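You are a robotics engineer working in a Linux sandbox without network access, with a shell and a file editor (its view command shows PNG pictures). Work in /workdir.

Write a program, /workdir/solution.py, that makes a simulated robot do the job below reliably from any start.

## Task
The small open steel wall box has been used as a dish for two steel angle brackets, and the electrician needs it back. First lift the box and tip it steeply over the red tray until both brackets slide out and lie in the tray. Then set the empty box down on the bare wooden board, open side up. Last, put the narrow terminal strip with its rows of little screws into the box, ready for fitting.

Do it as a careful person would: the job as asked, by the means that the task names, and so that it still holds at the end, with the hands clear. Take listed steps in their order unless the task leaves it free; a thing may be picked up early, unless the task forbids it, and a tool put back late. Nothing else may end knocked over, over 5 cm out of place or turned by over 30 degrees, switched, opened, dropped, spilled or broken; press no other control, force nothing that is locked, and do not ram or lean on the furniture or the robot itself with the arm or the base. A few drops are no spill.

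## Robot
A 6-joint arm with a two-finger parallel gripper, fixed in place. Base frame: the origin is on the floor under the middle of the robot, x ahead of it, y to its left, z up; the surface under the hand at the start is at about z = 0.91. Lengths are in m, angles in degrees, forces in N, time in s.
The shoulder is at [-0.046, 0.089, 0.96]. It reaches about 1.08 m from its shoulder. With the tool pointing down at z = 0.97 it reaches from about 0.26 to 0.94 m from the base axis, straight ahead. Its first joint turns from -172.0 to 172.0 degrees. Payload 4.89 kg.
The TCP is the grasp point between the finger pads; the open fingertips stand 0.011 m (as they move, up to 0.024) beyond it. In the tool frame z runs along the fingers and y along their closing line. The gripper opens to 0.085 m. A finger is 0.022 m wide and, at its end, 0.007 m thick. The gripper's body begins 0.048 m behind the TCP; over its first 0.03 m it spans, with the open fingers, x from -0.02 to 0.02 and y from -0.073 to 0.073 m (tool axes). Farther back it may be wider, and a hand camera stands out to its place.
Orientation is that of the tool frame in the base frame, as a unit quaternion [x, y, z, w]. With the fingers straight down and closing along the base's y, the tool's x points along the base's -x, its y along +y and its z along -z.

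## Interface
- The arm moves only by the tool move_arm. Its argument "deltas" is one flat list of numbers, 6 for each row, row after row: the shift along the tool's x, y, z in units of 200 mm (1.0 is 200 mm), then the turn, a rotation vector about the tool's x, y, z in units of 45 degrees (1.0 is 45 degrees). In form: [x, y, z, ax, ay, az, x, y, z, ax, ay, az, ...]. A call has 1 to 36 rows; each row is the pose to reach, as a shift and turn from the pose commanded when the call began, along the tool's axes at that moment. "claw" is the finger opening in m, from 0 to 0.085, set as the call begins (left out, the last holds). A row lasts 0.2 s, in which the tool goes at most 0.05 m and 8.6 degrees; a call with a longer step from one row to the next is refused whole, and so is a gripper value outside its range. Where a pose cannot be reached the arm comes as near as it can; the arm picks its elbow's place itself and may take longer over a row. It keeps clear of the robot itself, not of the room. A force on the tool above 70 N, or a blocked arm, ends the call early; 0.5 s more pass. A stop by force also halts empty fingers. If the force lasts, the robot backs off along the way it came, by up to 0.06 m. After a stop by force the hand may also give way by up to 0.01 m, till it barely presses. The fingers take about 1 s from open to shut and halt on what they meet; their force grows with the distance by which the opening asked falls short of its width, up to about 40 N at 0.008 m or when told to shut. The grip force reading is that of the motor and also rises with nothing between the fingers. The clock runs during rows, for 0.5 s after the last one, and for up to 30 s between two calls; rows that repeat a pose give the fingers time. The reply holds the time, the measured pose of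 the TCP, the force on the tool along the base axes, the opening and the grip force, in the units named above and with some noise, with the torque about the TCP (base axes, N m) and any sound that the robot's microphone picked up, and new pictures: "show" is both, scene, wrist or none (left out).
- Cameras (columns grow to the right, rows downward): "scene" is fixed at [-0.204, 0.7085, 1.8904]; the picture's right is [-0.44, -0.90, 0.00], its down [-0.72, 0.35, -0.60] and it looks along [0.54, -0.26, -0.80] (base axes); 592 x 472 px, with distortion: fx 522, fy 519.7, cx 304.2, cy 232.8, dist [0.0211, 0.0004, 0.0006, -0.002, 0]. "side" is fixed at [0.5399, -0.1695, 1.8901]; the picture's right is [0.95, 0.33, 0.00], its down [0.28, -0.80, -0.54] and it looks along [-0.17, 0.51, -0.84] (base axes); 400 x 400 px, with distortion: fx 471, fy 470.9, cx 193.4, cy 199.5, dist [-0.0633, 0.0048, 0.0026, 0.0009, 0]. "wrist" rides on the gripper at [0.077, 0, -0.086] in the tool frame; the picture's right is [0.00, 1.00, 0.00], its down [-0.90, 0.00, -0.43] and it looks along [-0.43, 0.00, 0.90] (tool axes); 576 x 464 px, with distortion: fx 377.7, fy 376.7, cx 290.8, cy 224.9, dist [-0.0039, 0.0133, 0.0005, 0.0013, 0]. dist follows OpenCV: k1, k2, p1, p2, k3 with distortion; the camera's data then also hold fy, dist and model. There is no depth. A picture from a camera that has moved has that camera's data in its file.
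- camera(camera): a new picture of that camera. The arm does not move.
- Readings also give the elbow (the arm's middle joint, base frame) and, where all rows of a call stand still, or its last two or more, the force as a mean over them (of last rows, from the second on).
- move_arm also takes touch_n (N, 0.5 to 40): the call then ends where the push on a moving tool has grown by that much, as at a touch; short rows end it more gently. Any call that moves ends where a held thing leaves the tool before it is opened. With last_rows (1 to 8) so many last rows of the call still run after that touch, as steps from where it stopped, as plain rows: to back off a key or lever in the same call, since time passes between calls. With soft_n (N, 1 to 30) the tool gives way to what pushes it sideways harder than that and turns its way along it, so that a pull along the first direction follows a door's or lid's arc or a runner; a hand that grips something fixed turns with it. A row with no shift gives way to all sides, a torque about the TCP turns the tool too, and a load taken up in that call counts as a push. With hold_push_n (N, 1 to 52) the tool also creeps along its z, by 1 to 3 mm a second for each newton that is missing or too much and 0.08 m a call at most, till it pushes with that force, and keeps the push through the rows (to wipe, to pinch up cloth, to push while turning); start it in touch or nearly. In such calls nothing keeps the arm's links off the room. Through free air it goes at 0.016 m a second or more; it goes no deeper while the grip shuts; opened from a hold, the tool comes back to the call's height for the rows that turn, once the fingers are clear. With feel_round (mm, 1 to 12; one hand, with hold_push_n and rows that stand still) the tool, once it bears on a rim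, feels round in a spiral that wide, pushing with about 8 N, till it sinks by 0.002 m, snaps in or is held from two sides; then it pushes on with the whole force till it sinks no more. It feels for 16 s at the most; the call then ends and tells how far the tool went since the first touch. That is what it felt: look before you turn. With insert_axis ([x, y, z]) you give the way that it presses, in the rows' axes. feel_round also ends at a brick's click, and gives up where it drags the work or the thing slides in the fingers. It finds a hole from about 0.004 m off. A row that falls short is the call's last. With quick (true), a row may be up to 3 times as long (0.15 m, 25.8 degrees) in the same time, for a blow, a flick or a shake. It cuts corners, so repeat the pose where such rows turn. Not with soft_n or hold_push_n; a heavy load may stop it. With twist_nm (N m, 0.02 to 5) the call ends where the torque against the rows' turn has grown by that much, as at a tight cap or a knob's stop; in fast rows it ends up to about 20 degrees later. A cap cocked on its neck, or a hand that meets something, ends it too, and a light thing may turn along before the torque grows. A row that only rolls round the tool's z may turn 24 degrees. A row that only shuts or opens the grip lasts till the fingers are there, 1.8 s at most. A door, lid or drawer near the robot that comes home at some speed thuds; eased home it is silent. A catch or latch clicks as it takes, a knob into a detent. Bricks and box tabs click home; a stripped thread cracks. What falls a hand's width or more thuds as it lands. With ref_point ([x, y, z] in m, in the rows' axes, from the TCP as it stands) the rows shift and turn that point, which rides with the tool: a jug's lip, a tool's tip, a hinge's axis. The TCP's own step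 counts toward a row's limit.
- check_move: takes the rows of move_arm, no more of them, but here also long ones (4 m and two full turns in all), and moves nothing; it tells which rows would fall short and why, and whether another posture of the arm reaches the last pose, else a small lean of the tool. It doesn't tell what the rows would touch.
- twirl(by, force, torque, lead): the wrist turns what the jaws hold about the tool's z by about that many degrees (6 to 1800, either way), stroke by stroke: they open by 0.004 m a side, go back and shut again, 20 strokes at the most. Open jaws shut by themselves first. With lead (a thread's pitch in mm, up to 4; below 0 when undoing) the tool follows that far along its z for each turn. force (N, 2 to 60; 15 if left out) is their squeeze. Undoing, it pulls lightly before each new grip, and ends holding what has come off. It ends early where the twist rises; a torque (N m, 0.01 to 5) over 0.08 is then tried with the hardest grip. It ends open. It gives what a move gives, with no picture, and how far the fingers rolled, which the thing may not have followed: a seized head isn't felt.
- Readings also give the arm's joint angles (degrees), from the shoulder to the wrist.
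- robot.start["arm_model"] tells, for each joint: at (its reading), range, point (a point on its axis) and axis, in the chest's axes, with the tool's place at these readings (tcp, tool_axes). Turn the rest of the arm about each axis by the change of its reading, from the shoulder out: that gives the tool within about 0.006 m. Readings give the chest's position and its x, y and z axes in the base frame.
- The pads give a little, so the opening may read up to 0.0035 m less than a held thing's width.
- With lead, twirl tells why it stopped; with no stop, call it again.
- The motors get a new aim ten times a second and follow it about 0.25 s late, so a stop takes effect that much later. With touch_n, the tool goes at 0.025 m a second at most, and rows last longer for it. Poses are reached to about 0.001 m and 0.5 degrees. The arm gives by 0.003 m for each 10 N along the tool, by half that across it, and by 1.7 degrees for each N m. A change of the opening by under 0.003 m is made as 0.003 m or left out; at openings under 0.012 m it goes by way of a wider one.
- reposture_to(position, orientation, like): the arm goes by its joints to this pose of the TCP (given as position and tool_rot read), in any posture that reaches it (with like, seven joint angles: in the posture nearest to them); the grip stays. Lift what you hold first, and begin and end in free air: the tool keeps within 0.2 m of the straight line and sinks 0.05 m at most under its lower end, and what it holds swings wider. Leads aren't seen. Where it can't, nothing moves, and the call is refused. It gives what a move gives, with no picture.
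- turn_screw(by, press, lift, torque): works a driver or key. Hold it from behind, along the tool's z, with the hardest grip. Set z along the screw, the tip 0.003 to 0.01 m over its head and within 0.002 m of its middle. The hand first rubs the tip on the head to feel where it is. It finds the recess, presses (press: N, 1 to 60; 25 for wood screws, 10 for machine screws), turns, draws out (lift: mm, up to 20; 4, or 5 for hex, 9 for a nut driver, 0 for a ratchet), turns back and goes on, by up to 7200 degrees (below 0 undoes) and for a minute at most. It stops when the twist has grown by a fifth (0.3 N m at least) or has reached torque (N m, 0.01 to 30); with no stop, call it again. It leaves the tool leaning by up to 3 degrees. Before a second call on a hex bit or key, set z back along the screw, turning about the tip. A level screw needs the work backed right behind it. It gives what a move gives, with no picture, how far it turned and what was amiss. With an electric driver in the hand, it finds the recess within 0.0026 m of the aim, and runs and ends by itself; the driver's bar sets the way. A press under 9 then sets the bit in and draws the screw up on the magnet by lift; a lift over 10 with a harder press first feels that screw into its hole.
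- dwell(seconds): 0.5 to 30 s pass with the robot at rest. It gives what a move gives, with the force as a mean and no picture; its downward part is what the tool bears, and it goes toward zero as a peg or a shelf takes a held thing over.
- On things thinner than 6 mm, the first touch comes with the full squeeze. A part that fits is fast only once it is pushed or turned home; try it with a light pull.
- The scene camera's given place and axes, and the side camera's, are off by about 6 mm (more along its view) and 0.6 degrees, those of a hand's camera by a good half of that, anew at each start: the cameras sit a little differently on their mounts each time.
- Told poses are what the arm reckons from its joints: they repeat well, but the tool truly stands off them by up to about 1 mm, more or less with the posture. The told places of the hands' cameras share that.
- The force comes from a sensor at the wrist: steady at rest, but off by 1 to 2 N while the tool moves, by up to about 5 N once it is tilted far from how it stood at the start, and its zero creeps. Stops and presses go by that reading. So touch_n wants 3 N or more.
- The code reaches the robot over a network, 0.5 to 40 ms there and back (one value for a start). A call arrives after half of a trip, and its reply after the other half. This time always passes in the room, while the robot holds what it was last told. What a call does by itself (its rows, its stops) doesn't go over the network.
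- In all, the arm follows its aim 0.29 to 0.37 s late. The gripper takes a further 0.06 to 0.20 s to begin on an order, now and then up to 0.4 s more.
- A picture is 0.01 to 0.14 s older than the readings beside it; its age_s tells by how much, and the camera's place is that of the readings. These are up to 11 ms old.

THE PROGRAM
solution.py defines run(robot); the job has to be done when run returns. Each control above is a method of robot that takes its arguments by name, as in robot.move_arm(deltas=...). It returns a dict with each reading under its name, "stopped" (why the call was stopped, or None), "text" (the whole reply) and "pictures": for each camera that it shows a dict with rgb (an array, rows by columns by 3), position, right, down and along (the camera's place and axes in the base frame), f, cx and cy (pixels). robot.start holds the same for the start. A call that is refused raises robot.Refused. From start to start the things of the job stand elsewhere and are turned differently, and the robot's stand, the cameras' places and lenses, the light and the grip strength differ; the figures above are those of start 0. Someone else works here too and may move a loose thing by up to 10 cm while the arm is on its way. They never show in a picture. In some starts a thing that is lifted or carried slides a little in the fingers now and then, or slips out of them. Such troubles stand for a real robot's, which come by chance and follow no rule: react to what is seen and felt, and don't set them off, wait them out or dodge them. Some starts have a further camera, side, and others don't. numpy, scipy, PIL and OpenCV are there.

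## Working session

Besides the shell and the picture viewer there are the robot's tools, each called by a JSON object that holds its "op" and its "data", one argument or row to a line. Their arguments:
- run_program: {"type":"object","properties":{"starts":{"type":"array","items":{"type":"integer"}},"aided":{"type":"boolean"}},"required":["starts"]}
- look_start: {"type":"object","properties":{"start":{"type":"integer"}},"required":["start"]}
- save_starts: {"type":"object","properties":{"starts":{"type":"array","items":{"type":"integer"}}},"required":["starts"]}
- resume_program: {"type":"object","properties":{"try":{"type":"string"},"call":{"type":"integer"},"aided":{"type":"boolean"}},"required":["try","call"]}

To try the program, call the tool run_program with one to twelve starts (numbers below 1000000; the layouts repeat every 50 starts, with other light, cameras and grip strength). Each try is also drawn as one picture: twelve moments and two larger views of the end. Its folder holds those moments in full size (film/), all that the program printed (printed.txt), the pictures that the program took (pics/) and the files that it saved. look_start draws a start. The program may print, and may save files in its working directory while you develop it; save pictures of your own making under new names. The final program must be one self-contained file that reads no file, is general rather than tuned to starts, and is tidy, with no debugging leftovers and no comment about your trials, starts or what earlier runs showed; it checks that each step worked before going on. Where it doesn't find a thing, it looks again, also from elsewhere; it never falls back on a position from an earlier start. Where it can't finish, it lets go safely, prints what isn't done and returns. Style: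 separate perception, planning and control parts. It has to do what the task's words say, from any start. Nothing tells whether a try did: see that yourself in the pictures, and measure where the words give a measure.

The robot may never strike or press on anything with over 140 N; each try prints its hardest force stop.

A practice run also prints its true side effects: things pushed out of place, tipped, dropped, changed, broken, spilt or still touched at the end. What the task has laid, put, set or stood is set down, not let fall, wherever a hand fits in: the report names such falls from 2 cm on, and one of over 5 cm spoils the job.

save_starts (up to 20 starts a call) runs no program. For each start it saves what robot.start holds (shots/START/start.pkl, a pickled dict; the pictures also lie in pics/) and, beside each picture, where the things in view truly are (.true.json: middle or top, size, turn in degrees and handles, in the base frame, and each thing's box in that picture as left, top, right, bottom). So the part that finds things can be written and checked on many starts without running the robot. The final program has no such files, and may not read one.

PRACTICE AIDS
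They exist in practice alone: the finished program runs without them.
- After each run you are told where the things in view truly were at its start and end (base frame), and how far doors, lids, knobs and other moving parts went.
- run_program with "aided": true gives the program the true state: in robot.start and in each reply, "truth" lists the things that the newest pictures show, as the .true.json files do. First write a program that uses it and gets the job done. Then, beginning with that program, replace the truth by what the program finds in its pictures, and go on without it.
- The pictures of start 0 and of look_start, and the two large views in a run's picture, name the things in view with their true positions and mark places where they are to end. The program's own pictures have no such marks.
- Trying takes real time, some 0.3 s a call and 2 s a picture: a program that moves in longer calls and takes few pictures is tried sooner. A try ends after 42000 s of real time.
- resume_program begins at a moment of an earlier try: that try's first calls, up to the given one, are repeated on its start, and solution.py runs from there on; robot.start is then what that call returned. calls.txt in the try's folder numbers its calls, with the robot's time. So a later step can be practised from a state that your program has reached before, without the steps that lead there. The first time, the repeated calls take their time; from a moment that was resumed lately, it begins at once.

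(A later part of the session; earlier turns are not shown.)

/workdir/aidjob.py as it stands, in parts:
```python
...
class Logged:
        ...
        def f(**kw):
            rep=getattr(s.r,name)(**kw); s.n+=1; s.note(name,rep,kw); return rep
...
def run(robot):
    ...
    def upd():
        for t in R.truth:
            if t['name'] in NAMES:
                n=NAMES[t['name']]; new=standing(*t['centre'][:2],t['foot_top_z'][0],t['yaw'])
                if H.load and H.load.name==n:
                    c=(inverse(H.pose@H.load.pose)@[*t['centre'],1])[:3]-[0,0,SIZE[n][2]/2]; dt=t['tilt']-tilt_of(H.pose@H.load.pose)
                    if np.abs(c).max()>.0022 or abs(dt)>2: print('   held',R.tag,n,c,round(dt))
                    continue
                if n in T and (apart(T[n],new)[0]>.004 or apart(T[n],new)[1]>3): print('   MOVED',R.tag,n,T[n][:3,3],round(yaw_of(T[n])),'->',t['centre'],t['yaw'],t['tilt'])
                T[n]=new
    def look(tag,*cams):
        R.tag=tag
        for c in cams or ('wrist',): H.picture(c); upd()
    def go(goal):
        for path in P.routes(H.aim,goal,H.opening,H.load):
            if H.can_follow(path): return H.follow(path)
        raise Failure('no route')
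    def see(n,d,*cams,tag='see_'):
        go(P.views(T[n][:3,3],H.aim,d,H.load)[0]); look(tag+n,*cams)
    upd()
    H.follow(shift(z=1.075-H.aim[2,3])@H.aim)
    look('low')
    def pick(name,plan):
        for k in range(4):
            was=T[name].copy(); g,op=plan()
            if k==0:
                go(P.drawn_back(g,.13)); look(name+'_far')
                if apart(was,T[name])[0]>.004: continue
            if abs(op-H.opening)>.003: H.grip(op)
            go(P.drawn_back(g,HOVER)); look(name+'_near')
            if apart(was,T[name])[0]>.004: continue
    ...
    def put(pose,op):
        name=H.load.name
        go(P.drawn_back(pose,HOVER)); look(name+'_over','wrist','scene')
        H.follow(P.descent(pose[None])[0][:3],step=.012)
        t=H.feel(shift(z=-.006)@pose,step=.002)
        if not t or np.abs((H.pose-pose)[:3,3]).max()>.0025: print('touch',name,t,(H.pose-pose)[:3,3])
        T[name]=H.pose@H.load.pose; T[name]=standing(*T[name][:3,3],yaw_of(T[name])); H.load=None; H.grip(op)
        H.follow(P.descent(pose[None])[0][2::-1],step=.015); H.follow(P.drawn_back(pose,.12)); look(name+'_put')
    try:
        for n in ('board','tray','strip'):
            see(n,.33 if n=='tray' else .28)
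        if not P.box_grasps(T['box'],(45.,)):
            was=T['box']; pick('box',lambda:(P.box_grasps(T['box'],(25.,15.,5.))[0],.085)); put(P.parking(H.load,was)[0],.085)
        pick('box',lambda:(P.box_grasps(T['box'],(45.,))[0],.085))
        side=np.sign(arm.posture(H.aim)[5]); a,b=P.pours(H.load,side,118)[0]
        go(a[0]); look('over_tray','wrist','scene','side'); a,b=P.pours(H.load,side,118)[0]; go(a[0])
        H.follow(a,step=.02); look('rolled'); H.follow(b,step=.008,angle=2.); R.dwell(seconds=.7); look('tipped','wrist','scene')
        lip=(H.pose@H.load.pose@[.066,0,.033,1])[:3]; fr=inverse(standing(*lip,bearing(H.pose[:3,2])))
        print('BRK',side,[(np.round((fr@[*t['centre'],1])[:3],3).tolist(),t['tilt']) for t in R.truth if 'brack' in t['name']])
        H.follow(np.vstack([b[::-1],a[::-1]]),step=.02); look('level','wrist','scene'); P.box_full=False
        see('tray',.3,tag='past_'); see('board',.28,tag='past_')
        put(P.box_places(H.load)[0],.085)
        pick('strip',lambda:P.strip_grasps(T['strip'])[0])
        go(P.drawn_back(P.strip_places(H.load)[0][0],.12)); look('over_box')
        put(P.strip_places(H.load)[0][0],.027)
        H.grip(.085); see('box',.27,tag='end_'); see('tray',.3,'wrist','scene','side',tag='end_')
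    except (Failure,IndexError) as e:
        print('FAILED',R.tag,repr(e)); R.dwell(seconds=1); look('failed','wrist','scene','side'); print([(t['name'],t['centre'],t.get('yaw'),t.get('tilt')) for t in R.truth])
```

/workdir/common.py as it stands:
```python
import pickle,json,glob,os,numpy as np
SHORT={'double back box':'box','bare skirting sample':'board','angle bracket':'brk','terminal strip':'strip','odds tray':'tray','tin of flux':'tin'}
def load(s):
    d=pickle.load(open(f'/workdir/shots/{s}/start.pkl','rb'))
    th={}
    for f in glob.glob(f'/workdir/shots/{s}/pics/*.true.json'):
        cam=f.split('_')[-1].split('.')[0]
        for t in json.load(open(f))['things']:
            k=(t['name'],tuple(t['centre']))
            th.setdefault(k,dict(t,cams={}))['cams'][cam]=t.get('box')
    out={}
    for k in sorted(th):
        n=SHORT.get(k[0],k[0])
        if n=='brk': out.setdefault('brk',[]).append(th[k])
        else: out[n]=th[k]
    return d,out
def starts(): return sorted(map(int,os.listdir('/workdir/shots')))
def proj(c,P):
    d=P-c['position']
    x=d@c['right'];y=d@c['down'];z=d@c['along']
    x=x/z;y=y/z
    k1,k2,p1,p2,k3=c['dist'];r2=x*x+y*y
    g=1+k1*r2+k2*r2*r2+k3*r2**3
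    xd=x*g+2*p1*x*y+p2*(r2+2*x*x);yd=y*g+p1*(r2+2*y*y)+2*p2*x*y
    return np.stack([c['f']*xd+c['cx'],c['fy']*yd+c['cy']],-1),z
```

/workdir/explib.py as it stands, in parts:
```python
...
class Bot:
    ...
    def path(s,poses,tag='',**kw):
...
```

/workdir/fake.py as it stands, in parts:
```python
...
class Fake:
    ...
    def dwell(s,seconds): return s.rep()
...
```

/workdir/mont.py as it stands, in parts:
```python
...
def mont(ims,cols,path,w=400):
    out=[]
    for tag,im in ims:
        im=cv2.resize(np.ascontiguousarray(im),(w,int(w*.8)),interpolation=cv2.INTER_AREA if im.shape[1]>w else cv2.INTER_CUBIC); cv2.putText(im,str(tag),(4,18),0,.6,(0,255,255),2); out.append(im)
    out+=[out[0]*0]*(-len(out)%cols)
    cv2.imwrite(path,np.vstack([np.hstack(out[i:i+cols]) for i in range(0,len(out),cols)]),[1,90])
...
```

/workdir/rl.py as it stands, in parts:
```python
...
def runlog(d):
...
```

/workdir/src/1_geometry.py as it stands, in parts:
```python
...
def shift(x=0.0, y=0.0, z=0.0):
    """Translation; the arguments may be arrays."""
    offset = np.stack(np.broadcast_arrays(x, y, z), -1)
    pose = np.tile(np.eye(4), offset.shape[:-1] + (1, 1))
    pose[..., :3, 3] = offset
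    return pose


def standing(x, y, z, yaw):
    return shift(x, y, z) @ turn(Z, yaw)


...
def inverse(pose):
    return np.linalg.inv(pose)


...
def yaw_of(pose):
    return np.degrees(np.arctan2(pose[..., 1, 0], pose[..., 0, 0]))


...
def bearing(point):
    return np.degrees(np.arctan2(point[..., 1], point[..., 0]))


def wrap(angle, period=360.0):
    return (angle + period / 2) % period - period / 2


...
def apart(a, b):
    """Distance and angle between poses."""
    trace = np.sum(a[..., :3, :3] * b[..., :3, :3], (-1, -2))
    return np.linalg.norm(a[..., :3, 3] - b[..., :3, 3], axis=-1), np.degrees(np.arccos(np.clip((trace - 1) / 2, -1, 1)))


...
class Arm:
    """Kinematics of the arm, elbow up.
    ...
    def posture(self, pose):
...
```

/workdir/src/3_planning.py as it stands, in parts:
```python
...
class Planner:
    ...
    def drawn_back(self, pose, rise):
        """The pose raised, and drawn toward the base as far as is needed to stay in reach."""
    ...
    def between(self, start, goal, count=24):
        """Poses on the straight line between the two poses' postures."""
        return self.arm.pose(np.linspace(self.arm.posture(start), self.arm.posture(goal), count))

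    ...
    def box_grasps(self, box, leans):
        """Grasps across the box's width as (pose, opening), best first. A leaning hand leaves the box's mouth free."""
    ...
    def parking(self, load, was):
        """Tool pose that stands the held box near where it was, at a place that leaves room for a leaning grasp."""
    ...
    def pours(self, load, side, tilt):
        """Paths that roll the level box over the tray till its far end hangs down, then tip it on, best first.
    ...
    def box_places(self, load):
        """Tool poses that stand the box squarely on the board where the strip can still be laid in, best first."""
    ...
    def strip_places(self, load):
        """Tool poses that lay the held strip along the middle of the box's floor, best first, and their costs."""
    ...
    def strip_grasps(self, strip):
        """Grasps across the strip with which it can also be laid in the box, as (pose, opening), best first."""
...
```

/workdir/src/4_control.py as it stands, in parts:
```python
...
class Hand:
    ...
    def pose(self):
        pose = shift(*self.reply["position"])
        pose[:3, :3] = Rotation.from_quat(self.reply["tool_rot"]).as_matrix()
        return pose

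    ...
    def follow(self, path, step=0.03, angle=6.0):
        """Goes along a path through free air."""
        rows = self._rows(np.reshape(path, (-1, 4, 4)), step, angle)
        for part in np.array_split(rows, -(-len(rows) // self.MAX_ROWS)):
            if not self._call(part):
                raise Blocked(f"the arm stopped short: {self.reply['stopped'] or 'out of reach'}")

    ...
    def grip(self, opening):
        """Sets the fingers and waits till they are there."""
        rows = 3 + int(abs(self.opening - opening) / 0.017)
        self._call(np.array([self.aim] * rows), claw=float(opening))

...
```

```bash
cd /workdir && python - <<'E'
import numpy as np,json
np.set_printoptions(precision=3,suppress=True,linewidth=200)
from tplan import *
for s in range(40):
    d,t=load(s);arm=Arm(d)
    p=shift(*d['position']);p[:3,:3]=Rotation.from_quat(d['tool_rot']).as_matrix()
    print(s,np.round(np.hypot(*p[:2,3]),2),p[2,3],arm.posture(p)[:3],d['joint angles'],'board az',round(bearing(np.array(t['board']['centre'])-arm.base)))
for r in ('008_start2','008_start9'):
    print(json.load(open(f'runs/{r}/log.json'))[1]['rep']['joint angles'])
for e in json.load(open('runs/008_start5/log.json')):
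    r=e['rep']
    if e['tag']=='box_over' and 'position' in r: print(e['n'],r['position'],r['force'],r['wrist_torque'],r['stopped'],r['opening'])
E
```

```text
0 0.47 1.2526 [50.054  0.327  0.535] [50.1, -6.5, 0.0, 79.9, 73.3, 90.0, 50.1] board az 48
1 0.47 1.2755 [-6.645  0.293  0.558] [-6.7, -9.9, 0.0, 79.2, 69.3, 90.0, -6.7] board az 7
2 0.39 1.3381 [37.411  0.228  0.62 ] [37.4, -14.2, 0.0, 72.1, 57.9, 90.0, 37.4] board az 45
3 0.39 1.283 [-1.539  0.203  0.565] [-1.5, -20.8, 0.0, 85.5, 64.9, 90.0, -1.5] board az 45
4 0.44 1.2517 [79.394  0.318  0.534] [79.4, -7.8, 0.0, 81.1, 73.3, 90.0, 79.4] board az 50
5 0.47 1.2535 [-19.173   0.291   0.535] [-19.2, -11.1, 0.0, 83.6, 72.5, 90.0, -19.1] board az 45
6 0.39 1.2802 [-87.202   0.233   0.562] [-87.2, -17.3, 0.0, 83.8, 66.6, 90.0, -87.3] board az -30
7 0.48 1.261 [32.429  0.318  0.543] [32.5, -7.4, 0.0, 79.4, 72.0, 89.8, 32.5] board az 50
8 0.47 1.2574 [-86.104   0.328   0.539] [-86.1, -6.2, 0.0, 78.8, 72.7, 90.0, -86.1] board az -51
9 0.39 1.3166 [34.155  0.225  0.599] [34.2, -16.0, 0.0, 77.0, 61.0, 90.0, 34.2] board az 48
10 0.39 1.3389 [6.37  0.207 0.621] [6.4, -16.6, 0.0, 73.6, 56.9, 90.0, 6.5] board az 43
11 0.39 1.3308 [-75.297   0.222   0.613] [-75.4, -15.5, 0.0, 74.3, 58.8, 90.1, -75.3] board az -50
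12 0.39 1.3122 [72.844  0.262  0.594] [72.8, -11.8, 0.0, 74.8, 63.0, 90.0, 72.9] board az 51
13 0.47 1.2664 [34.522  0.314  0.549] [34.6, -7.7, 0.0, 78.7, 71.0, 90.0, 34.6] board az 53
14 0.39 1.3142 [7.625 0.208 0.596] [7.6, -18.3, 0.0, 78.8, 60.5, 90.0, 7.7] board az 51
15 0.39 1.2721 [12.17   0.21   0.554] [12.1, -20.6, 0.0, 87.1, 66.5, 90.0, 12.1] board az 43
16 0.47 1.268 [-11.642   0.293   0.55 ] [-11.7, -10.4, 0.0, 80.7, 70.4, 90.1, -11.7] board az 38
17 0.39 1.3335 [22.946  0.216  0.615] [23.0, -16.0, 0.0, 74.2, 58.3, 89.9, 22.9] board az 20
18 0.47 1.2748 [-46.807   0.298   0.557] [-46.8, -9.4, 0.0, 78.9, 69.7, 90.0, -46.9] board az -42
19 0.39 1.3134 [59.646  0.249  0.595] [59.7, -13.4, 0.0, 75.7, 62.3, 90.0, 59.6] board az 40
20 0.46 1.2796 [-4.195  0.275  0.561] [-4.2, -12.1, 0.0, 80.2, 68.2, 90.0, -4.3] board az -37
21 0.39 1.2993 [-8.52   0.201  0.581] [-8.5, -20.0, 0.0, 82.4, 62.4, 90.0, -8.5] board az 38
22 0.49 1.2843 [2.241 0.31  0.566] [2.3, -7.3, 0.0, 75.7, 68.5, 89.9, 2.4] board az 48
23 0.39 1.2953 [78.485  0.269  0.577] [78.5, -12.0, 0.0, 77.7, 65.7, 90.0, 78.5] board az 51
24 0.47 1.2313 [77.354  0.354  0.513] [77.4, -3.6, 0.0, 80.5, 76.9, 90.0, 77.3] board az 49
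25 0.39 1.2768 [13.994  0.211  0.559] [14.0, -20.2, 0.0, 86.1, 65.9, 90.0, 13.9] board az 52
26 0.39 1.302 [22.026  0.215  0.584] [22.1, -18.2, 0.0, 80.9, 62.8, 89.8, 22.1] board az 46
27 0.39 1.3532 [18.951  0.213  0.635] [19.0, -14.8, 0.0, 70.0, 55.3, 89.9, 19.0] board az 44
28 0.56 1.2314 [-96.436   0.432   0.513] [-96.5, 6.9, 0.0, 69.6, 76.6, 90.0, -96.5] board az -46
29 0.39 1.3388 [41.424  0.231  0.621] [41.4, -13.7, 0.0, 71.7, 58.0, 90.0, 41.5] board az 45
30 0.39 1.347 [-6.688  0.202  0.629] [-6.6, -16.6, 0.0, 72.1, 55.6, 89.9, -6.6] board az -7
31 0.39 1.2732 [77.519  0.268  0.555] [77.6, -13.3, 0.0, 82.1, 68.8, 90.0, 77.6] board az 55
32 0.39 1.2823 [60.153  0.249  0.564] [60.2, -15.1, 0.0, 82.0, 66.9, 90.0, 60.1] board az 45
33 0.39 1.2789 [57.822  0.246  0.561] [57.8, -15.7, 0.0, 82.9, 67.3, 90.1, 57.9] board az 42
34 0.47 1.2535 [62.272  0.338  0.535] [62.3, -5.0, 0.0, 78.4, 73.4, 90.0, 62.2] board az 59
35 0.39 1.2749 [48.016  0.238  0.557] [48.0, -17.0, 0.0, 84.5, 67.5, 90.0, 48.0] board az 58
36 0.47 1.2549 [-16.125   0.292   0.537] [-16.2, -11.0, 0.0, 83.3, 72.3, 90.2, -16.4] board az 22
37 0.39 1.3452 [-16.869   0.2     0.627] [-16.8, -16.9, 0.0, 72.7, 55.7, 90.0, -16.8] board az 38
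38 0.39 1.3493 [26.787  0.218  0.631] [26.8, -14.5, 0.0, 70.4, 56.0, 89.9, 26.8] board az 47
39 0.39 1.3293 [2.962 0.205 0.611] [3.0, -17.6, 0.0, 75.9, 58.4, 90.0, 3.0] board az 37
[37.3, -19.9, 0.0, 91.9, 72.0, 90.0, 37.3]
[34.2, -22.1, 0.0, 101.6, 79.5, 90.0, 34.3]
50 [0.6989, 0.6088, 0.9664] [-0.7, 0.0, -1.5] [-0.07, -0.07, -0.05] None 0.0721
51 [0.6986, 0.6077, 0.961] [-0.7, -0.2, -1.6] [-0.03, -0.06, -0.06] stopped in row 6: the force on the tool changed by as much as was asked; the commanded pose now lies on the row's line, as far along as the tool got 0.0721
52 [0.6986, 0.6077, 0.9612] [-1.0, 0.0, 0.5] [-0.07, -0.09, -0.08] None 0.0852
53 [0.6994, 0.6093, 1.0025] [-1.4, -0.2, -0.4] [0.04, -0.12, -0.14] None 0.0852
54 [0.6997, 0.6092, 1.0731] [-1.1, -0.3, -0.5] [0.07, -0.09, -0.11] None 0.0852
```

View /workdir/runs/008_start5/film.png

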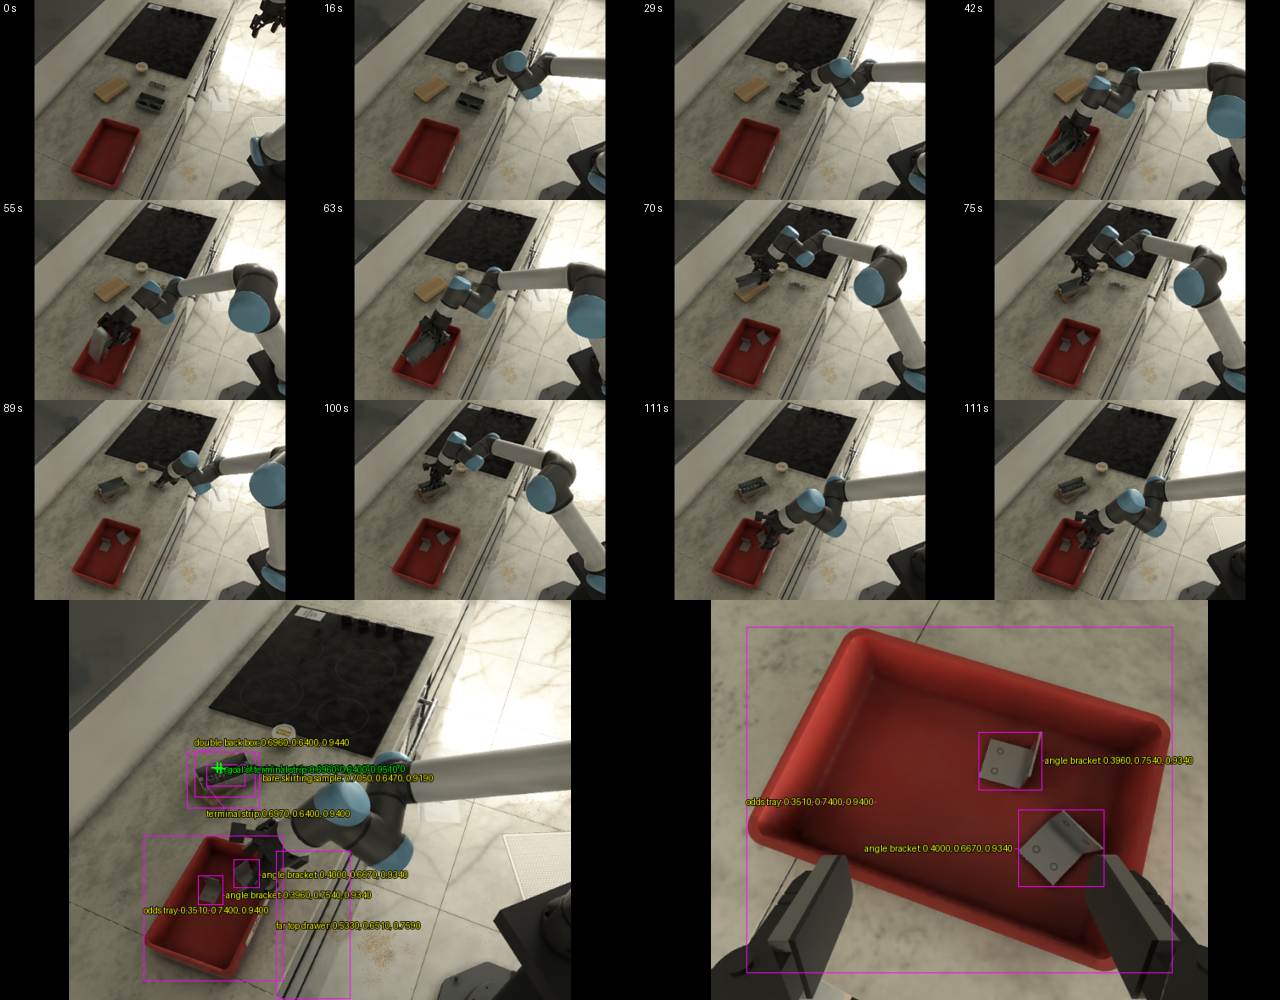

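```bash
cd /workdir && python - <<'E'
s=open('aidjob.py').read()
s=s.replace("""    H.follow(shift(z=1.075-H.aim[2,3])@H.aim)
    look('low')
""","""    q=arm.posture(H.aim); q[1:4]=max(q[1],.38),.32,-25
    H.follow(P.between(H.aim,arm.pose(q)))
    look('low','wrist','scene','side')
""")
a=s.index("    try:\n        for n in ('board'"); b=s.index("    except (Failure,IndexError)")
s=s[:a]+"""    def retry(f):
        for k in range(3):
            try: return f()
            except Dropped as e:
                print('DROPPED',R.tag,e,H.pose[:3,3]); H.grip(.085); look('dropped','wrist','scene','side'); print([(t['name'][:6],t['centre'],t.get('yaw'),t.get('tilt')) for t in R.truth])
    def boxjob():
        if not P.box_grasps(T['box'],(45.,)):
            was=T['box']; pick('box',lambda:(P.box_grasps(T['box'],(25.,15.,5.))[0],.085)); put(P.parking(H.load,was)[0],.085)
        pick('box',lambda:(P.box_grasps(T['box'],(45.,))[0],.085))
        if P.box_full:
            side=np.sign(arm.posture(H.aim)[5]); a,b=P.pours(H.load,side,118)[0]
            go(a[0]); look('over_tray','wrist','scene'); a,b=P.pours(H.load,side,118)[0]; go(a[0])
            H.follow(a,step=.02); H.follow(b,step=.008,angle=2.); R.dwell(seconds=.7); look('tipped','wrist')
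            lip=(H.pose@H.load.pose@[.066,0,.033,1])[:3]; fr=inverse(standing(*lip,bearing(H.pose[:3,2]))); P.box_full=False
            H.follow(np.vstack([b[::-1],a[::-1]]),step=.02); look('level','wrist','scene')
            print('BRK',side,[(np.round((fr@[*t['centre'],1])[:2],3).tolist(),t['tilt']) for t in R.truth if 'brack' in t['name']],(fr@T['tray'])[:2,3],round(wrap(yaw_of(fr@T['tray']),180)))
        see('tray',.3,tag='past_'); see('board',.28,tag='past_')
        put(P.box_places(H.load)[0],.085)
    def stripjob():
        pick('strip',lambda:P.strip_grasps(T['strip'])[0])
        go(P.drawn_back(P.strip_places(H.load)[0][0],.12)); look('over_box')
        put(P.strip_places(H.load)[0][0],.027)
    try:
        for n in ('board','tray','strip'): see(n,.33 if n=='tray' else .28)
        retry(boxjob); retry(stripjob)
        H.grip(.085); see('box',.27,tag='end_'); see('tray',.3,'wrist','scene',tag='end_')
"""+s[b:]
s=s.replace("""if np.abs(c).max()>.0022 or abs(dt)>2: print('   held',R.tag,n,c,round(dt))""","""if np.abs(c-seen.get(n,0)).max()>.003: print('   held',R.tag,n,c,round(dt)); seen[n]=c""")
s=s.replace("apart(T[n],new)[1]>3)","abs(wrap(apart(T[n],new)[1],180))>3) and not R.tag.endswith('_put')")
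open('aidjob.py','w').write(s)
E
cat src/1_geometry.py src/3_planning.py src/4_control.py aidjob.py > solution.py && python fake.py 'range(0,40,3)' | tr '\n' ';'
```

```text
0 88s cpu 3.4 [];3 109s cpu 3.2 [];6 107s cpu 3.4 [];9 101s cpu 3.0 [];12 90s cpu 3.3 [];15 90s cpu 3.3 [];18 96s cpu 3.9 [];21 94s cpu 3.4 [];24 97s cpu 3.4 [];27 103s cpu 3.1 [];30 93s cpu 3.3 [];33 88s cpu 3.1 [];36 91s cpu 3.3 [];39 88s cpu 3.2 [];
```

{"op": "run_program", "data": {
  "starts": [2,9,10,11,12,13,14,15,16,17],
  "aided": true
}}

```text
start 2: the program ran to its end; ended at 139 s after 97 calls; force stops 0; side effects: none; picture: runs/009_start2/film.png
truly, at the start (base frame, m): double back box middle [0.45, 0.492, 0.926], turned 45.0 degrees; odds tray middle [0.494, 0.829, 0.94], turned 160.0 degrees; angle bracket middle [0.429, 0.471, 0.934], turned 45.0 degrees; angle bracket middle [0.471, 0.513, 0.934], turned 45.0 degrees; bare skirting sample middle [0.721, 0.664, 0.919], turned 26.0 degrees; terminal strip middle [0.568, 0.409, 0.918], turned -80.0 degrees
truly, at the end (base frame, m): double back box middle [0.72, 0.665, 0.944], turned 26.0 degrees; odds tray middle [0.492, 0.825, 0.94], turned 160.0 degrees; angle bracket middle [0.432, 0.797, 0.934], turned 4.0 degrees; angle bracket middle [0.522, 0.805, 0.934], turned -114.0 degrees; bare skirting sample middle [0.721, 0.664, 0.919], turned 26.0 degrees; terminal strip middle [0.719, 0.665, 0.94], turned -154.0 degrees; far top drawer middle [0.533, 0.651, 0.759], slid to 0.0 (shut 0.0, open 0.42); tin of flux middle [0.683, 0.457, 0.932], turned 45.0 degrees
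truly, parts that move: far top drawer slides from 0 (shut) to 420 (open) mm: 0 at the start, 0 to 0 on the way, 0 at the end; oven mode dial turns from 0 (shut) to 270 (open) degrees: 0 at the start, 0 to 0 on the way, 0 at the end; far middle drawer slides from 0 (shut) to 420 (open) mm: 0 at the start, 0 to 0 on the way, 0 at the end
   MOVED tipped tray [0.494 0.829 0.91 ] 160 -> [0.492, 0.825, 0.94] 160.0 0
   held level box [ 0.     0.001 -0.003] 3
BRK 1.0 [([-0.082, 0.04], 90), ([-0.033, -0.036], 90)] [-0.03  -0.001] -82
touch box True [-0.     0.001  0.006]
   MOVED strip_closed strip [0.569 0.41  0.91 ] -80 -> [0.619, 0.42, 0.918] -83.0 0

start 9: the program ran to its end; ended at 116 s after 88 calls; force stops 0; side effects: none; picture: runs/009_start9/film.png
truly, at the start (base frame, m): double back box middle [0.532, 0.501, 0.926], turned 45.0 degrees; odds tray middle [0.528, 0.905, 0.94], turned -138.0 degrees; angle bracket middle [0.511, 0.479, 0.934], turned 45.0 degrees; angle bracket middle [0.553, 0.522, 0.934], turned 45.0 degrees; bare skirting sample middle [0.748, 0.773, 0.919], turned 153.0 degrees; terminal strip middle [0.566, 0.443, 0.918], turned 46.0 degrees
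truly, at the end (base frame, m): double back box middle [0.744, 0.769, 0.944], turned 6.0 degrees; odds tray middle [0.528, 0.904, 0.94], turned -138.0 degrees; angle bracket middle [0.494, 0.783, 0.934], turned 43.0 degrees; angle bracket middle [0.49, 0.805, 0.935], turned 109.0 degrees; bare skirting sample middle [0.748, 0.773, 0.919], turned 153.0 degrees; terminal strip middle [0.738, 0.768, 0.94], turned -174.0 degrees; far top drawer middle [0.533, 0.651, 0.759], slid to 0.0 (shut 0.0, open 0.42)
truly, parts that move: far top drawer slides from 0 (shut) to 420 (open) mm: 0 at the start, 0 to 0 on the way, 0 at the end; far middle drawer slides from 0 (shut) to 420 (open) mm: 0 at the start, 0 to 0 on the way, 0 at the end
BRK 1.0 [([-0.116, -0.01], 90), ([-0.097, 0.001], 93)] [ 0.009 -0.   ] -28

start 10: the program ran to its end; ended at 104 s after 87 calls; force stops 0; side effects: none; picture: runs/009_start10/film.png
truly, at the start (base frame, m): double back box middle [0.62, 0.591, 0.926], turned 45.0 degrees; odds tray middle [0.569, 0.848, 0.94], turned -119.0 degrees; angle bracket middle [0.598, 0.57, 0.934], turned 45.0 degrees; angle bracket middle [0.641, 0.612, 0.934], turned 45.0 degrees; bare skirting sample middle [0.825, 0.711, 0.919], turned 66.0 degrees; terminal strip middle [0.571, 0.374, 0.918], turned -61.0 degrees
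truly, at the end (base frame, m): double back box middle [0.824, 0.712, 0.944], turned 66.0 degrees; odds tray middle [0.567, 0.847, 0.94], turned -119.0 degrees; angle bracket middle [0.555, 0.778, 0.934], turned -93.0 degrees; angle bracket middle [0.562, 0.808, 0.934], turned 51.0 degrees; bare skirting sample middle [0.825, 0.711, 0.919], turned 66.0 degrees; terminal strip middle [0.824, 0.713, 0.94], turned -114.0 degrees; far top drawer middle [0.568, 0.615, 0.759], slid to 0.0 (shut 0.0, open 0.42); tin of flux middle [0.853, 0.556, 0.932], turned 45.0 degrees
truly, parts that move: oven mode dial turns from 0 (shut) to 270 (open) degrees: 0 at the start, 0 to 0 on the way, 0 at the end; far top drawer slides from 0 (shut) to 420 (open) mm: 0 at the start, 0 to 0 on the way, 0 at the end; far middle drawer slides from 0 (shut) to 420 (open) mm: 0 at the start, 0 to 0 on the way, 0 at the end
BRK 1.0 [([-0.076, -0.024], 90), ([-0.047, -0.015], 90)] [-0.011  0.001] 2

start 11: the program ran to its end; ended at 48 s after 41 calls; force stops 0; side effects: none; picture: runs/009_start11/film.png
truly, at the start (base frame, m): double back box middle [0.356, -0.323, 0.926], turned -45.0 degrees; odds tray middle [0.69, -0.266, 0.94], turned -112.0 degrees; angle bracket middle [0.335, -0.302, 0.934], turned -45.0 degrees; angle bracket middle [0.377, -0.344, 0.934], turned -45.0 degrees; bare skirting sample middle [0.591, -0.626, 0.919], turned -42.0 degrees; terminal strip middle [0.266, -0.406, 0.918], turned -64.0 degrees
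truly, at the end (base frame, m): double back box middle [0.356, -0.323, 0.926], turned -45.0 degrees; odds tray middle [0.69, -0.266, 0.94], turned -112.0 degrees; angle bracket middle [0.335, -0.302, 0.934], turned -45.0 degrees; angle bracket middle [0.377, -0.344, 0.934], turned -45.0 degrees; bare skirting sample middle [0.591, -0.626, 0.919], turned -42.0 degrees; terminal strip middle [0.266, -0.406, 0.918], turned -64.0 degrees; tin of flux middle [0.321, -0.556, 0.932], turned -45.0 degrees; far top drawer middle [0.509, -0.32, 0.759], slid to 0.0 (shut 0.0, open 0.42); far middle drawer middle [0.509, -0.32, 0.598], slid to 0.0 (shut 0.0, open 0.42)
truly, parts that move: oven mode dial turns from 0 (shut) to 270 (open) degrees: 0 at the start, 0 to 0 on the way, 0 at the end; far top drawer slides from 0 (shut) to 420 (open) mm: 0 at the start, 0 to 0 on the way, 0 at the end; far middle drawer slides from 0 (shut) to 420 (open) mm: 0 at the start, 0 to 0 on the way, 0 at the end
#21 box_near move_arm t=31.1 p=[0.3352, -0.3019, 0.9449] op=0.0851 F=[0.7, 2.1, 1.1] {'touch_n': 4.0}  {'out of reach, approached as far as the arm can': "row 12 (row 12: the arm would meet the robot's body; short by 0.007 m and 0.0 degrees)"}
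TOUCHED
#26 box_near move_arm t=35.8 p=[0.3344, -0.3011, 0.9453] op=0.0851 F=[0.7, 1.8, 1.6] {'touch_n': 4.0}  {'out of reach, approached as far as the arm can': "row 11 (row 11: the arm would meet the robot's body; short by 0.003 m and 0.0 degrees)"}
TOUCHED
#31 box_near move_arm t=40.8 p=[0.3348, -0.302, 0.9443] op=0.0851 F=[0.7, 1.2, 2.0] {'touch_n': 4.0}  {'out of reach, approached as far as the arm can': "row 12 (row 12: the arm would meet the robot's body; short by 0.006 m and 0.0 degrees)"}
TOUCHED
#36 box_near move_arm t=45.6 p=[0.335, -0.3016, 0.9451] op=0.0851 F=[0.7, 1.9, 1.9] {'touch_n': 4.0}  {'out of reach, approached as far as the arm can': "row 11 (row 11: the arm would meet the robot's body; short by 0.003 m and 0.0 degrees)"}
TOUCHED
FAILED box_near Failure('no pick')
[('double back box', [0.356, -0.323, 0.926], -45.0, 0), ('odds tray', [0.69, -0.266, 0.94], -112.0, 0), ('angle bracket', [0.335, -0.302, 0.934], -45.0, 0), ('angle bracket', [0.377, -0.344, 0.934], -45.0, 0), ('bare skirting sample', [0.591, -0.626, 0.919], -42.0, 0), ('terminal strip', [0.266, -0.406, 0.918], -64.0, 0), ('tin of flux', [0.321, -0.556, 0.932], -45.0, 0), ('far top drawer', [0.509, -0.32, 0.759], None, None), ('far middle drawer', [0.509, -0.32, 0.598], None, None)]

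start 12: the program ran to its end; ended at 119 s after 104 calls; force stops 0; side effects: none; picture: runs/009_start12/film.png
truly, at the start (base frame, m): double back box middle [0.524, 0.508, 0.926], turned 45.0 degrees; odds tray middle [0.343, 0.777, 0.94], turned -24.0 degrees; angle bracket middle [0.503, 0.487, 0.934], turned 45.0 degrees; angle bracket middle [0.545, 0.53, 0.934], turned 45.0 degrees; bare skirting sample middle [0.705, 0.787, 0.919], turned -92.0 degrees; terminal strip middle [0.592, 0.36, 0.918], turned 151.0 degrees
truly, at the end (base frame, m): double back box middle [0.705, 0.788, 0.944], turned 88.0 degrees; odds tray middle [0.344, 0.776, 0.94], turned -24.0 degrees; angle bracket middle [0.415, 0.713, 0.934], turned 144.0 degrees; angle bracket middle [0.398, 0.766, 0.934], turned -133.0 degrees; bare skirting sample middle [0.705, 0.787, 0.919], turned -92.0 degrees; terminal strip middle [0.704, 0.788, 0.94], turned 88.0 degrees
truly, parts that move: far top drawer slides from 0 (shut) to 420 (open) mm: 0 at the start, 0 to 0 on the way, 0 at the end; far middle drawer slides from 0 (shut) to 420 (open) mm: 0 at the start, 0 to 0 on the way, 0 at the end
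#26 box_lifted move_arm t=28.6 p=[0.4384, 0.627, 1.0249] op=0.016 F=[-0.6, -0.8, 0.1]  stopped in row 8: the held thing left the tool; the commanded pose is now the measured one 
DROPPED box_lifted the box slipped out of the fingers [0.438 0.627 1.025]
   MOVED dropped box [0.524 0.509 0.91 ] 45 -> [0.474, 0.59, 0.926] 68.0 0
[('double', [0.474, 0.59, 0.926], 68.0, 0), ('odds t', [0.343, 0.777, 0.94], -24.0, 0), ('angle ', [0.457, 0.553, 0.934], 73.0, 0), ('angle ', [0.475, 0.595, 0.934], 76.0, 0), ('bare s', [0.705, 0.787, 0.919], -92.0, 0), ('termin', [0.592, 0.36, 0.918], 151.0, 0), ('tin of', [0.757, 0.473, 0.932], 45.0, 0), ('far mi', [0.533, 0.651, 0.598], None, None)]
BRK 1.0 [([-0.108, -0.049], 90), ([-0.053, -0.049], 90)] [-0.027 -0.   ] 49

start 13: the program ran to its end; ended at 158 s after 117 calls; force stops 0; side effects: none; picture: runs/009_start13/film.png
truly, at the start (base frame, m): double back box middle [0.475, 0.629, 0.926], turned 45.0 degrees; odds tray middle [0.339, 0.726, 0.94], turned 55.0 degrees; angle bracket middle [0.453, 0.607, 0.934], turned 45.0 degrees; angle bracket middle [0.496, 0.65, 0.934], turned 45.0 degrees; bare skirting sample middle [0.695, 0.848, 0.919], turned 92.0 degrees; terminal strip middle [0.735, 0.5, 0.918], turned -115.0 degrees
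truly, at the end (base frame, m): double back box middle [0.694, 0.848, 0.944], turned 83.0 degrees; odds tray middle [0.34, 0.724, 0.94], turned 55.0 degrees; angle bracket middle [0.313, 0.655, 0.936], turned 131.0 degrees; angle bracket middle [0.324, 0.681, 0.934], turned -71.0 degrees; bare skirting sample middle [0.695, 0.848, 0.919], turned 92.0 degrees; terminal strip middle [0.693, 0.843, 0.94], turned -97.0 degrees; tin of flux middle [0.708, 0.593, 0.932], turned 45.0 degrees
truly, parts that move: far top drawer slides from 0 (shut) to 420 (open) mm: 0 at the start, 0 to 0 on the way, 0 at the end
BRK 1.0 [([-0.114, 0.008], 90), ([-0.087, 0.004], 0)] [-0.041 -0.002] -21
   MOVED strip_closed strip [0.735 0.5   0.91 ] -115 -> [0.671, 0.451, 0.918] -115.0 0

start 14: the program ran to its end; ended at 126 s after 89 calls; force stops 0; side effects: none; picture: runs/009_start14/film.png
truly, at the start (base frame, m): double back box middle [0.406, 0.59, 0.926], turned 45.0 degrees; odds tray middle [0.289, 0.73, 0.94], turned 41.0 degrees; angle bracket middle [0.385, 0.568, 0.934], turned 45.0 degrees; angle bracket middle [0.427, 0.611, 0.934], turned 45.0 degrees; bare skirting sample middle [0.606, 0.682, 0.919], turned -141.0 degrees; terminal strip middle [0.525, 0.495, 0.918], turned 166.0 degrees
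truly, at the end (base frame, m): double back box middle [0.606, 0.682, 0.944], turned 50.0 degrees; odds tray middle [0.288, 0.729, 0.94], turned 41.0 degrees; angle bracket middle [0.227, 0.657, 0.934], turned -56.0 degrees; angle bracket middle [0.257, 0.679, 0.916], turned 143.0 degrees; bare skirting sample middle [0.606, 0.682, 0.919], turned -141.0 degrees; terminal strip middle [0.606, 0.682, 0.94], turned 50.0 degrees; tin of flux middle [0.639, 0.554, 0.932], turned 45.0 degrees
truly, parts that move: oven mode dial turns from 0 (shut) to 270 (open) degrees: 0 at the start, 0 to 0 on the way, 0 at the end
#33 over_tray move_arm t=50.9 p=[0.272, 0.7087, 1.0556] op=0.0732 F=[-0.9, -3.5, 0.8]   {'heard': 'thud'}
BRK -1.0 [([-0.105, 0.002], 90), ([-0.069, -0.007], 137)] [-0.011  0.001] -9

start 15: the program ran to its end; ended at 107 s after 87 calls; force stops 0; side effects: none; picture: runs/009_start15/film.png
truly, at the start (base frame, m): double back box middle [0.547, 0.485, 0.926], turned 45.0 degrees; odds tray middle [0.345, 0.783, 0.94], turned 2.0 degrees; angle bracket middle [0.526, 0.464, 0.934], turned 45.0 degrees; angle bracket middle [0.569, 0.506, 0.934], turned 45.0 degrees; bare skirting sample middle [0.81, 0.695, 0.919], turned 72.0 degrees; terminal strip middle [0.603, 0.423, 0.918], turned -124.0 degrees
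truly, at the end (base frame, m): double back box middle [0.815, 0.709, 0.944], turned 72.0 degrees; odds tray middle [0.345, 0.781, 0.94], turned 3.0 degrees; angle bracket middle [0.283, 0.724, 0.934], turned -6.0 degrees; angle bracket middle [0.329, 0.719, 0.934], turned -73.0 degrees; bare skirting sample middle [0.81, 0.695, 0.919], turned 72.0 degrees; terminal strip middle [0.815, 0.71, 0.94], turned -108.0 degrees; far top drawer middle [0.533, 0.651, 0.759], slid to 0.0 (shut 0.0, open 0.42)
truly, parts that move: oven mode dial turns from 0 (shut) to 270 (open) degrees: 0 at the start, 0 to 0 on the way, 0 at the end; far top drawer slides from 0 (shut) to 420 (open) mm: 0 at the start, 0 to 0 on the way, 0 at the end; far middle drawer slides from 0 (shut) to 420 (open) mm: 0 at the start, 0 to 0 on the way, 0 at the end
   held over_tray box [ 0.001  0.    -0.003] 4
   held tipped box [ 0.011  0.    -0.005] 1
   held level box [ 0.015  0.    -0.002] 3
BRK 1.0 [([-0.102, 0.038], 90), ([-0.091, -0.007], 0)] [-0.027 -0.   ] -67
   held box_over box [ 0.014  0.    -0.006] 1
touch box True [0.    0.    0.005]

start 16: the program ran to its end; ended at 140 s after 90 calls; force stops 0; side effects: none; picture: runs/009_start16/film.png
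truly, at the start (base frame, m): double back box middle [0.472, 0.49, 0.926], turned 45.0 degrees; odds tray middle [0.279, 0.649, 0.94], turned 178.0 degrees; angle bracket middle [0.451, 0.469, 0.934], turned 45.0 degrees; angle bracket middle [0.493, 0.511, 0.934], turned 45.0 degrees; bare skirting sample middle [0.883, 0.635, 0.919], turned -57.0 degrees; terminal strip middle [0.709, 0.553, 0.918], turned -49.0 degrees
truly, at the end (base frame, m): double back box middle [0.868, 0.625, 0.944], turned 88.0 degrees; odds tray middle [0.278, 0.647, 0.94], turned 178.0 degrees; angle bracket middle [0.184, 0.598, 0.934], turned 115.0 degrees; angle bracket middle [0.322, 0.618, 0.934], turned 110.0 degrees; bare skirting sample middle [0.883, 0.635, 0.919], turned -57.0 degrees; terminal strip middle [0.867, 0.624, 0.94], turned 85.0 degrees; far top drawer middle [0.533, 0.58, 0.759], slid to 0.0 (shut 0.0, open 0.42)
truly, parts that move: oven mode dial turns from 0 (shut) to 270 (open) degrees: 0 at the start, 0 to 0 on the way, 0 at the end; oven temperature dial turns from 0 (shut) to 260 (open) degrees: 0 at the start, 0 to 0 on the way, 0 at the end; far top drawer slides from 0 (shut) to 420 (open) mm: 0 at the start, 0 to 0 on the way, 0 at the end; far middle drawer slides from 0 (shut) to 420 (open) mm: 0 at the start, 0 to 0 on the way, 0 at the end
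BRK 1.0 [([-0.103, 0.073], 0), ([-0.04, -0.051], 0)] [-0.027 -0.   ] -73

start 17: the program ran to its end; ended at 121 s after 94 calls; force stops 0; side effects: none; picture: runs/009_start17/film.png
truly, at the start (base frame, m): double back box middle [0.53, 0.26, 0.926], turned 0.0 degrees; odds tray middle [0.644, 0.472, 0.94], turned 175.0 degrees; angle bracket middle [0.5, 0.26, 0.934], turned 0.0 degrees; angle bracket middle [0.56, 0.26, 0.934], turned 0.0 degrees; bare skirting sample middle [0.908, 0.305, 0.919], turned -19.0 degrees; terminal strip middle [0.602, 0.069, 0.918], turned 96.0 degrees
truly, at the end (base frame, m): double back box middle [0.908, 0.305, 0.944], turned -19.0 degrees; odds tray middle [0.644, 0.472, 0.94], turned 175.0 degrees; angle bracket middle [0.565, 0.424, 0.934], turned -79.0 degrees; angle bracket middle [0.629, 0.438, 0.934], turned -153.0 degrees; bare skirting sample middle [0.908, 0.305, 0.919], turned -19.0 degrees; terminal strip middle [0.907, 0.305, 0.94], turned 161.0 degrees; far top drawer middle [0.637, 0.283, 0.759], slid to 0.0 (shut 0.0, open 0.42); tin of flux middle [0.67, 0.07, 0.932], turned 0.0 degrees
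truly, parts that move: far top drawer slides from 0 (shut) to 420 (open) mm: 0 at the start, 0 to 0 on the way, 0 at the end; oven mode dial turns from 0 (shut) to 270 (open) degrees: 0 at the start, 0 to 0 on the way, 0 at the end; far middle drawer slides from 0 (shut) to 420 (open) mm: 0 at the start, 0 to 0 on the way, 0 at the end
BRK -1.0 [([-0.129, -0.024], 90), ([-0.064, -0.028], 90)] [-0.04 -0.  ] -22
   MOVED strip_near strip [0.602 0.069 0.91 ] 96 -> [0.606, 0.127, 0.918] 96.0 0
   MOVED strip_near strip [0.606 0.127 0.91 ] 96 -> [0.607, 0.14, 0.918] 96.0 0
```

```bash
cd /workdir && cat > data.py <<'E'
import glob,os,pickle
from rl import runlog
def allruns(pat='runs/0*_start*'):
    return [d for d in sorted(glob.glob(pat)) if os.path.exists(d+'/log.json') and len(glob.glob(d+'/pics/*.png'))>15]
def pics(tags,cam='wrist',pat='runs/0*_start*',first=False):
    for d in allruns(pat):
        seen=set()
        for e in runlog(d):
            if e['cam']==cam and (tags is None or e['tag'] in tags) and not(first and e['tag'] in seen):
                seen.add(e['tag']); e['run']=d.split('/')[1].replace('_start','s'); yield e
E
python - <<'E'
from data import *; from mont import mont
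import json
mont([(e['run'],e['pic']['rgb'][:,:,::-1]) for e in pics(['box_far'],first=True)],5,'v/a.jpg',380)
mont([(e['run'],e['pic']['rgb'][:,:,::-1]) for e in pics(['see_strip'],first=True)],5,'v/b.jpg',380)
print([e['rep']['joint angles'] for e in json.load(open('runs/009_start11/log.json')) if e['n'] in(19,21)])
E
```

```text
[[-83.8, -26.1, 0.0, 155.3, 167.2, 63.7, 150.5], [-83.9, -16.1, 0.0, 159.2, 181.0, 63.7, 150.4]]
```

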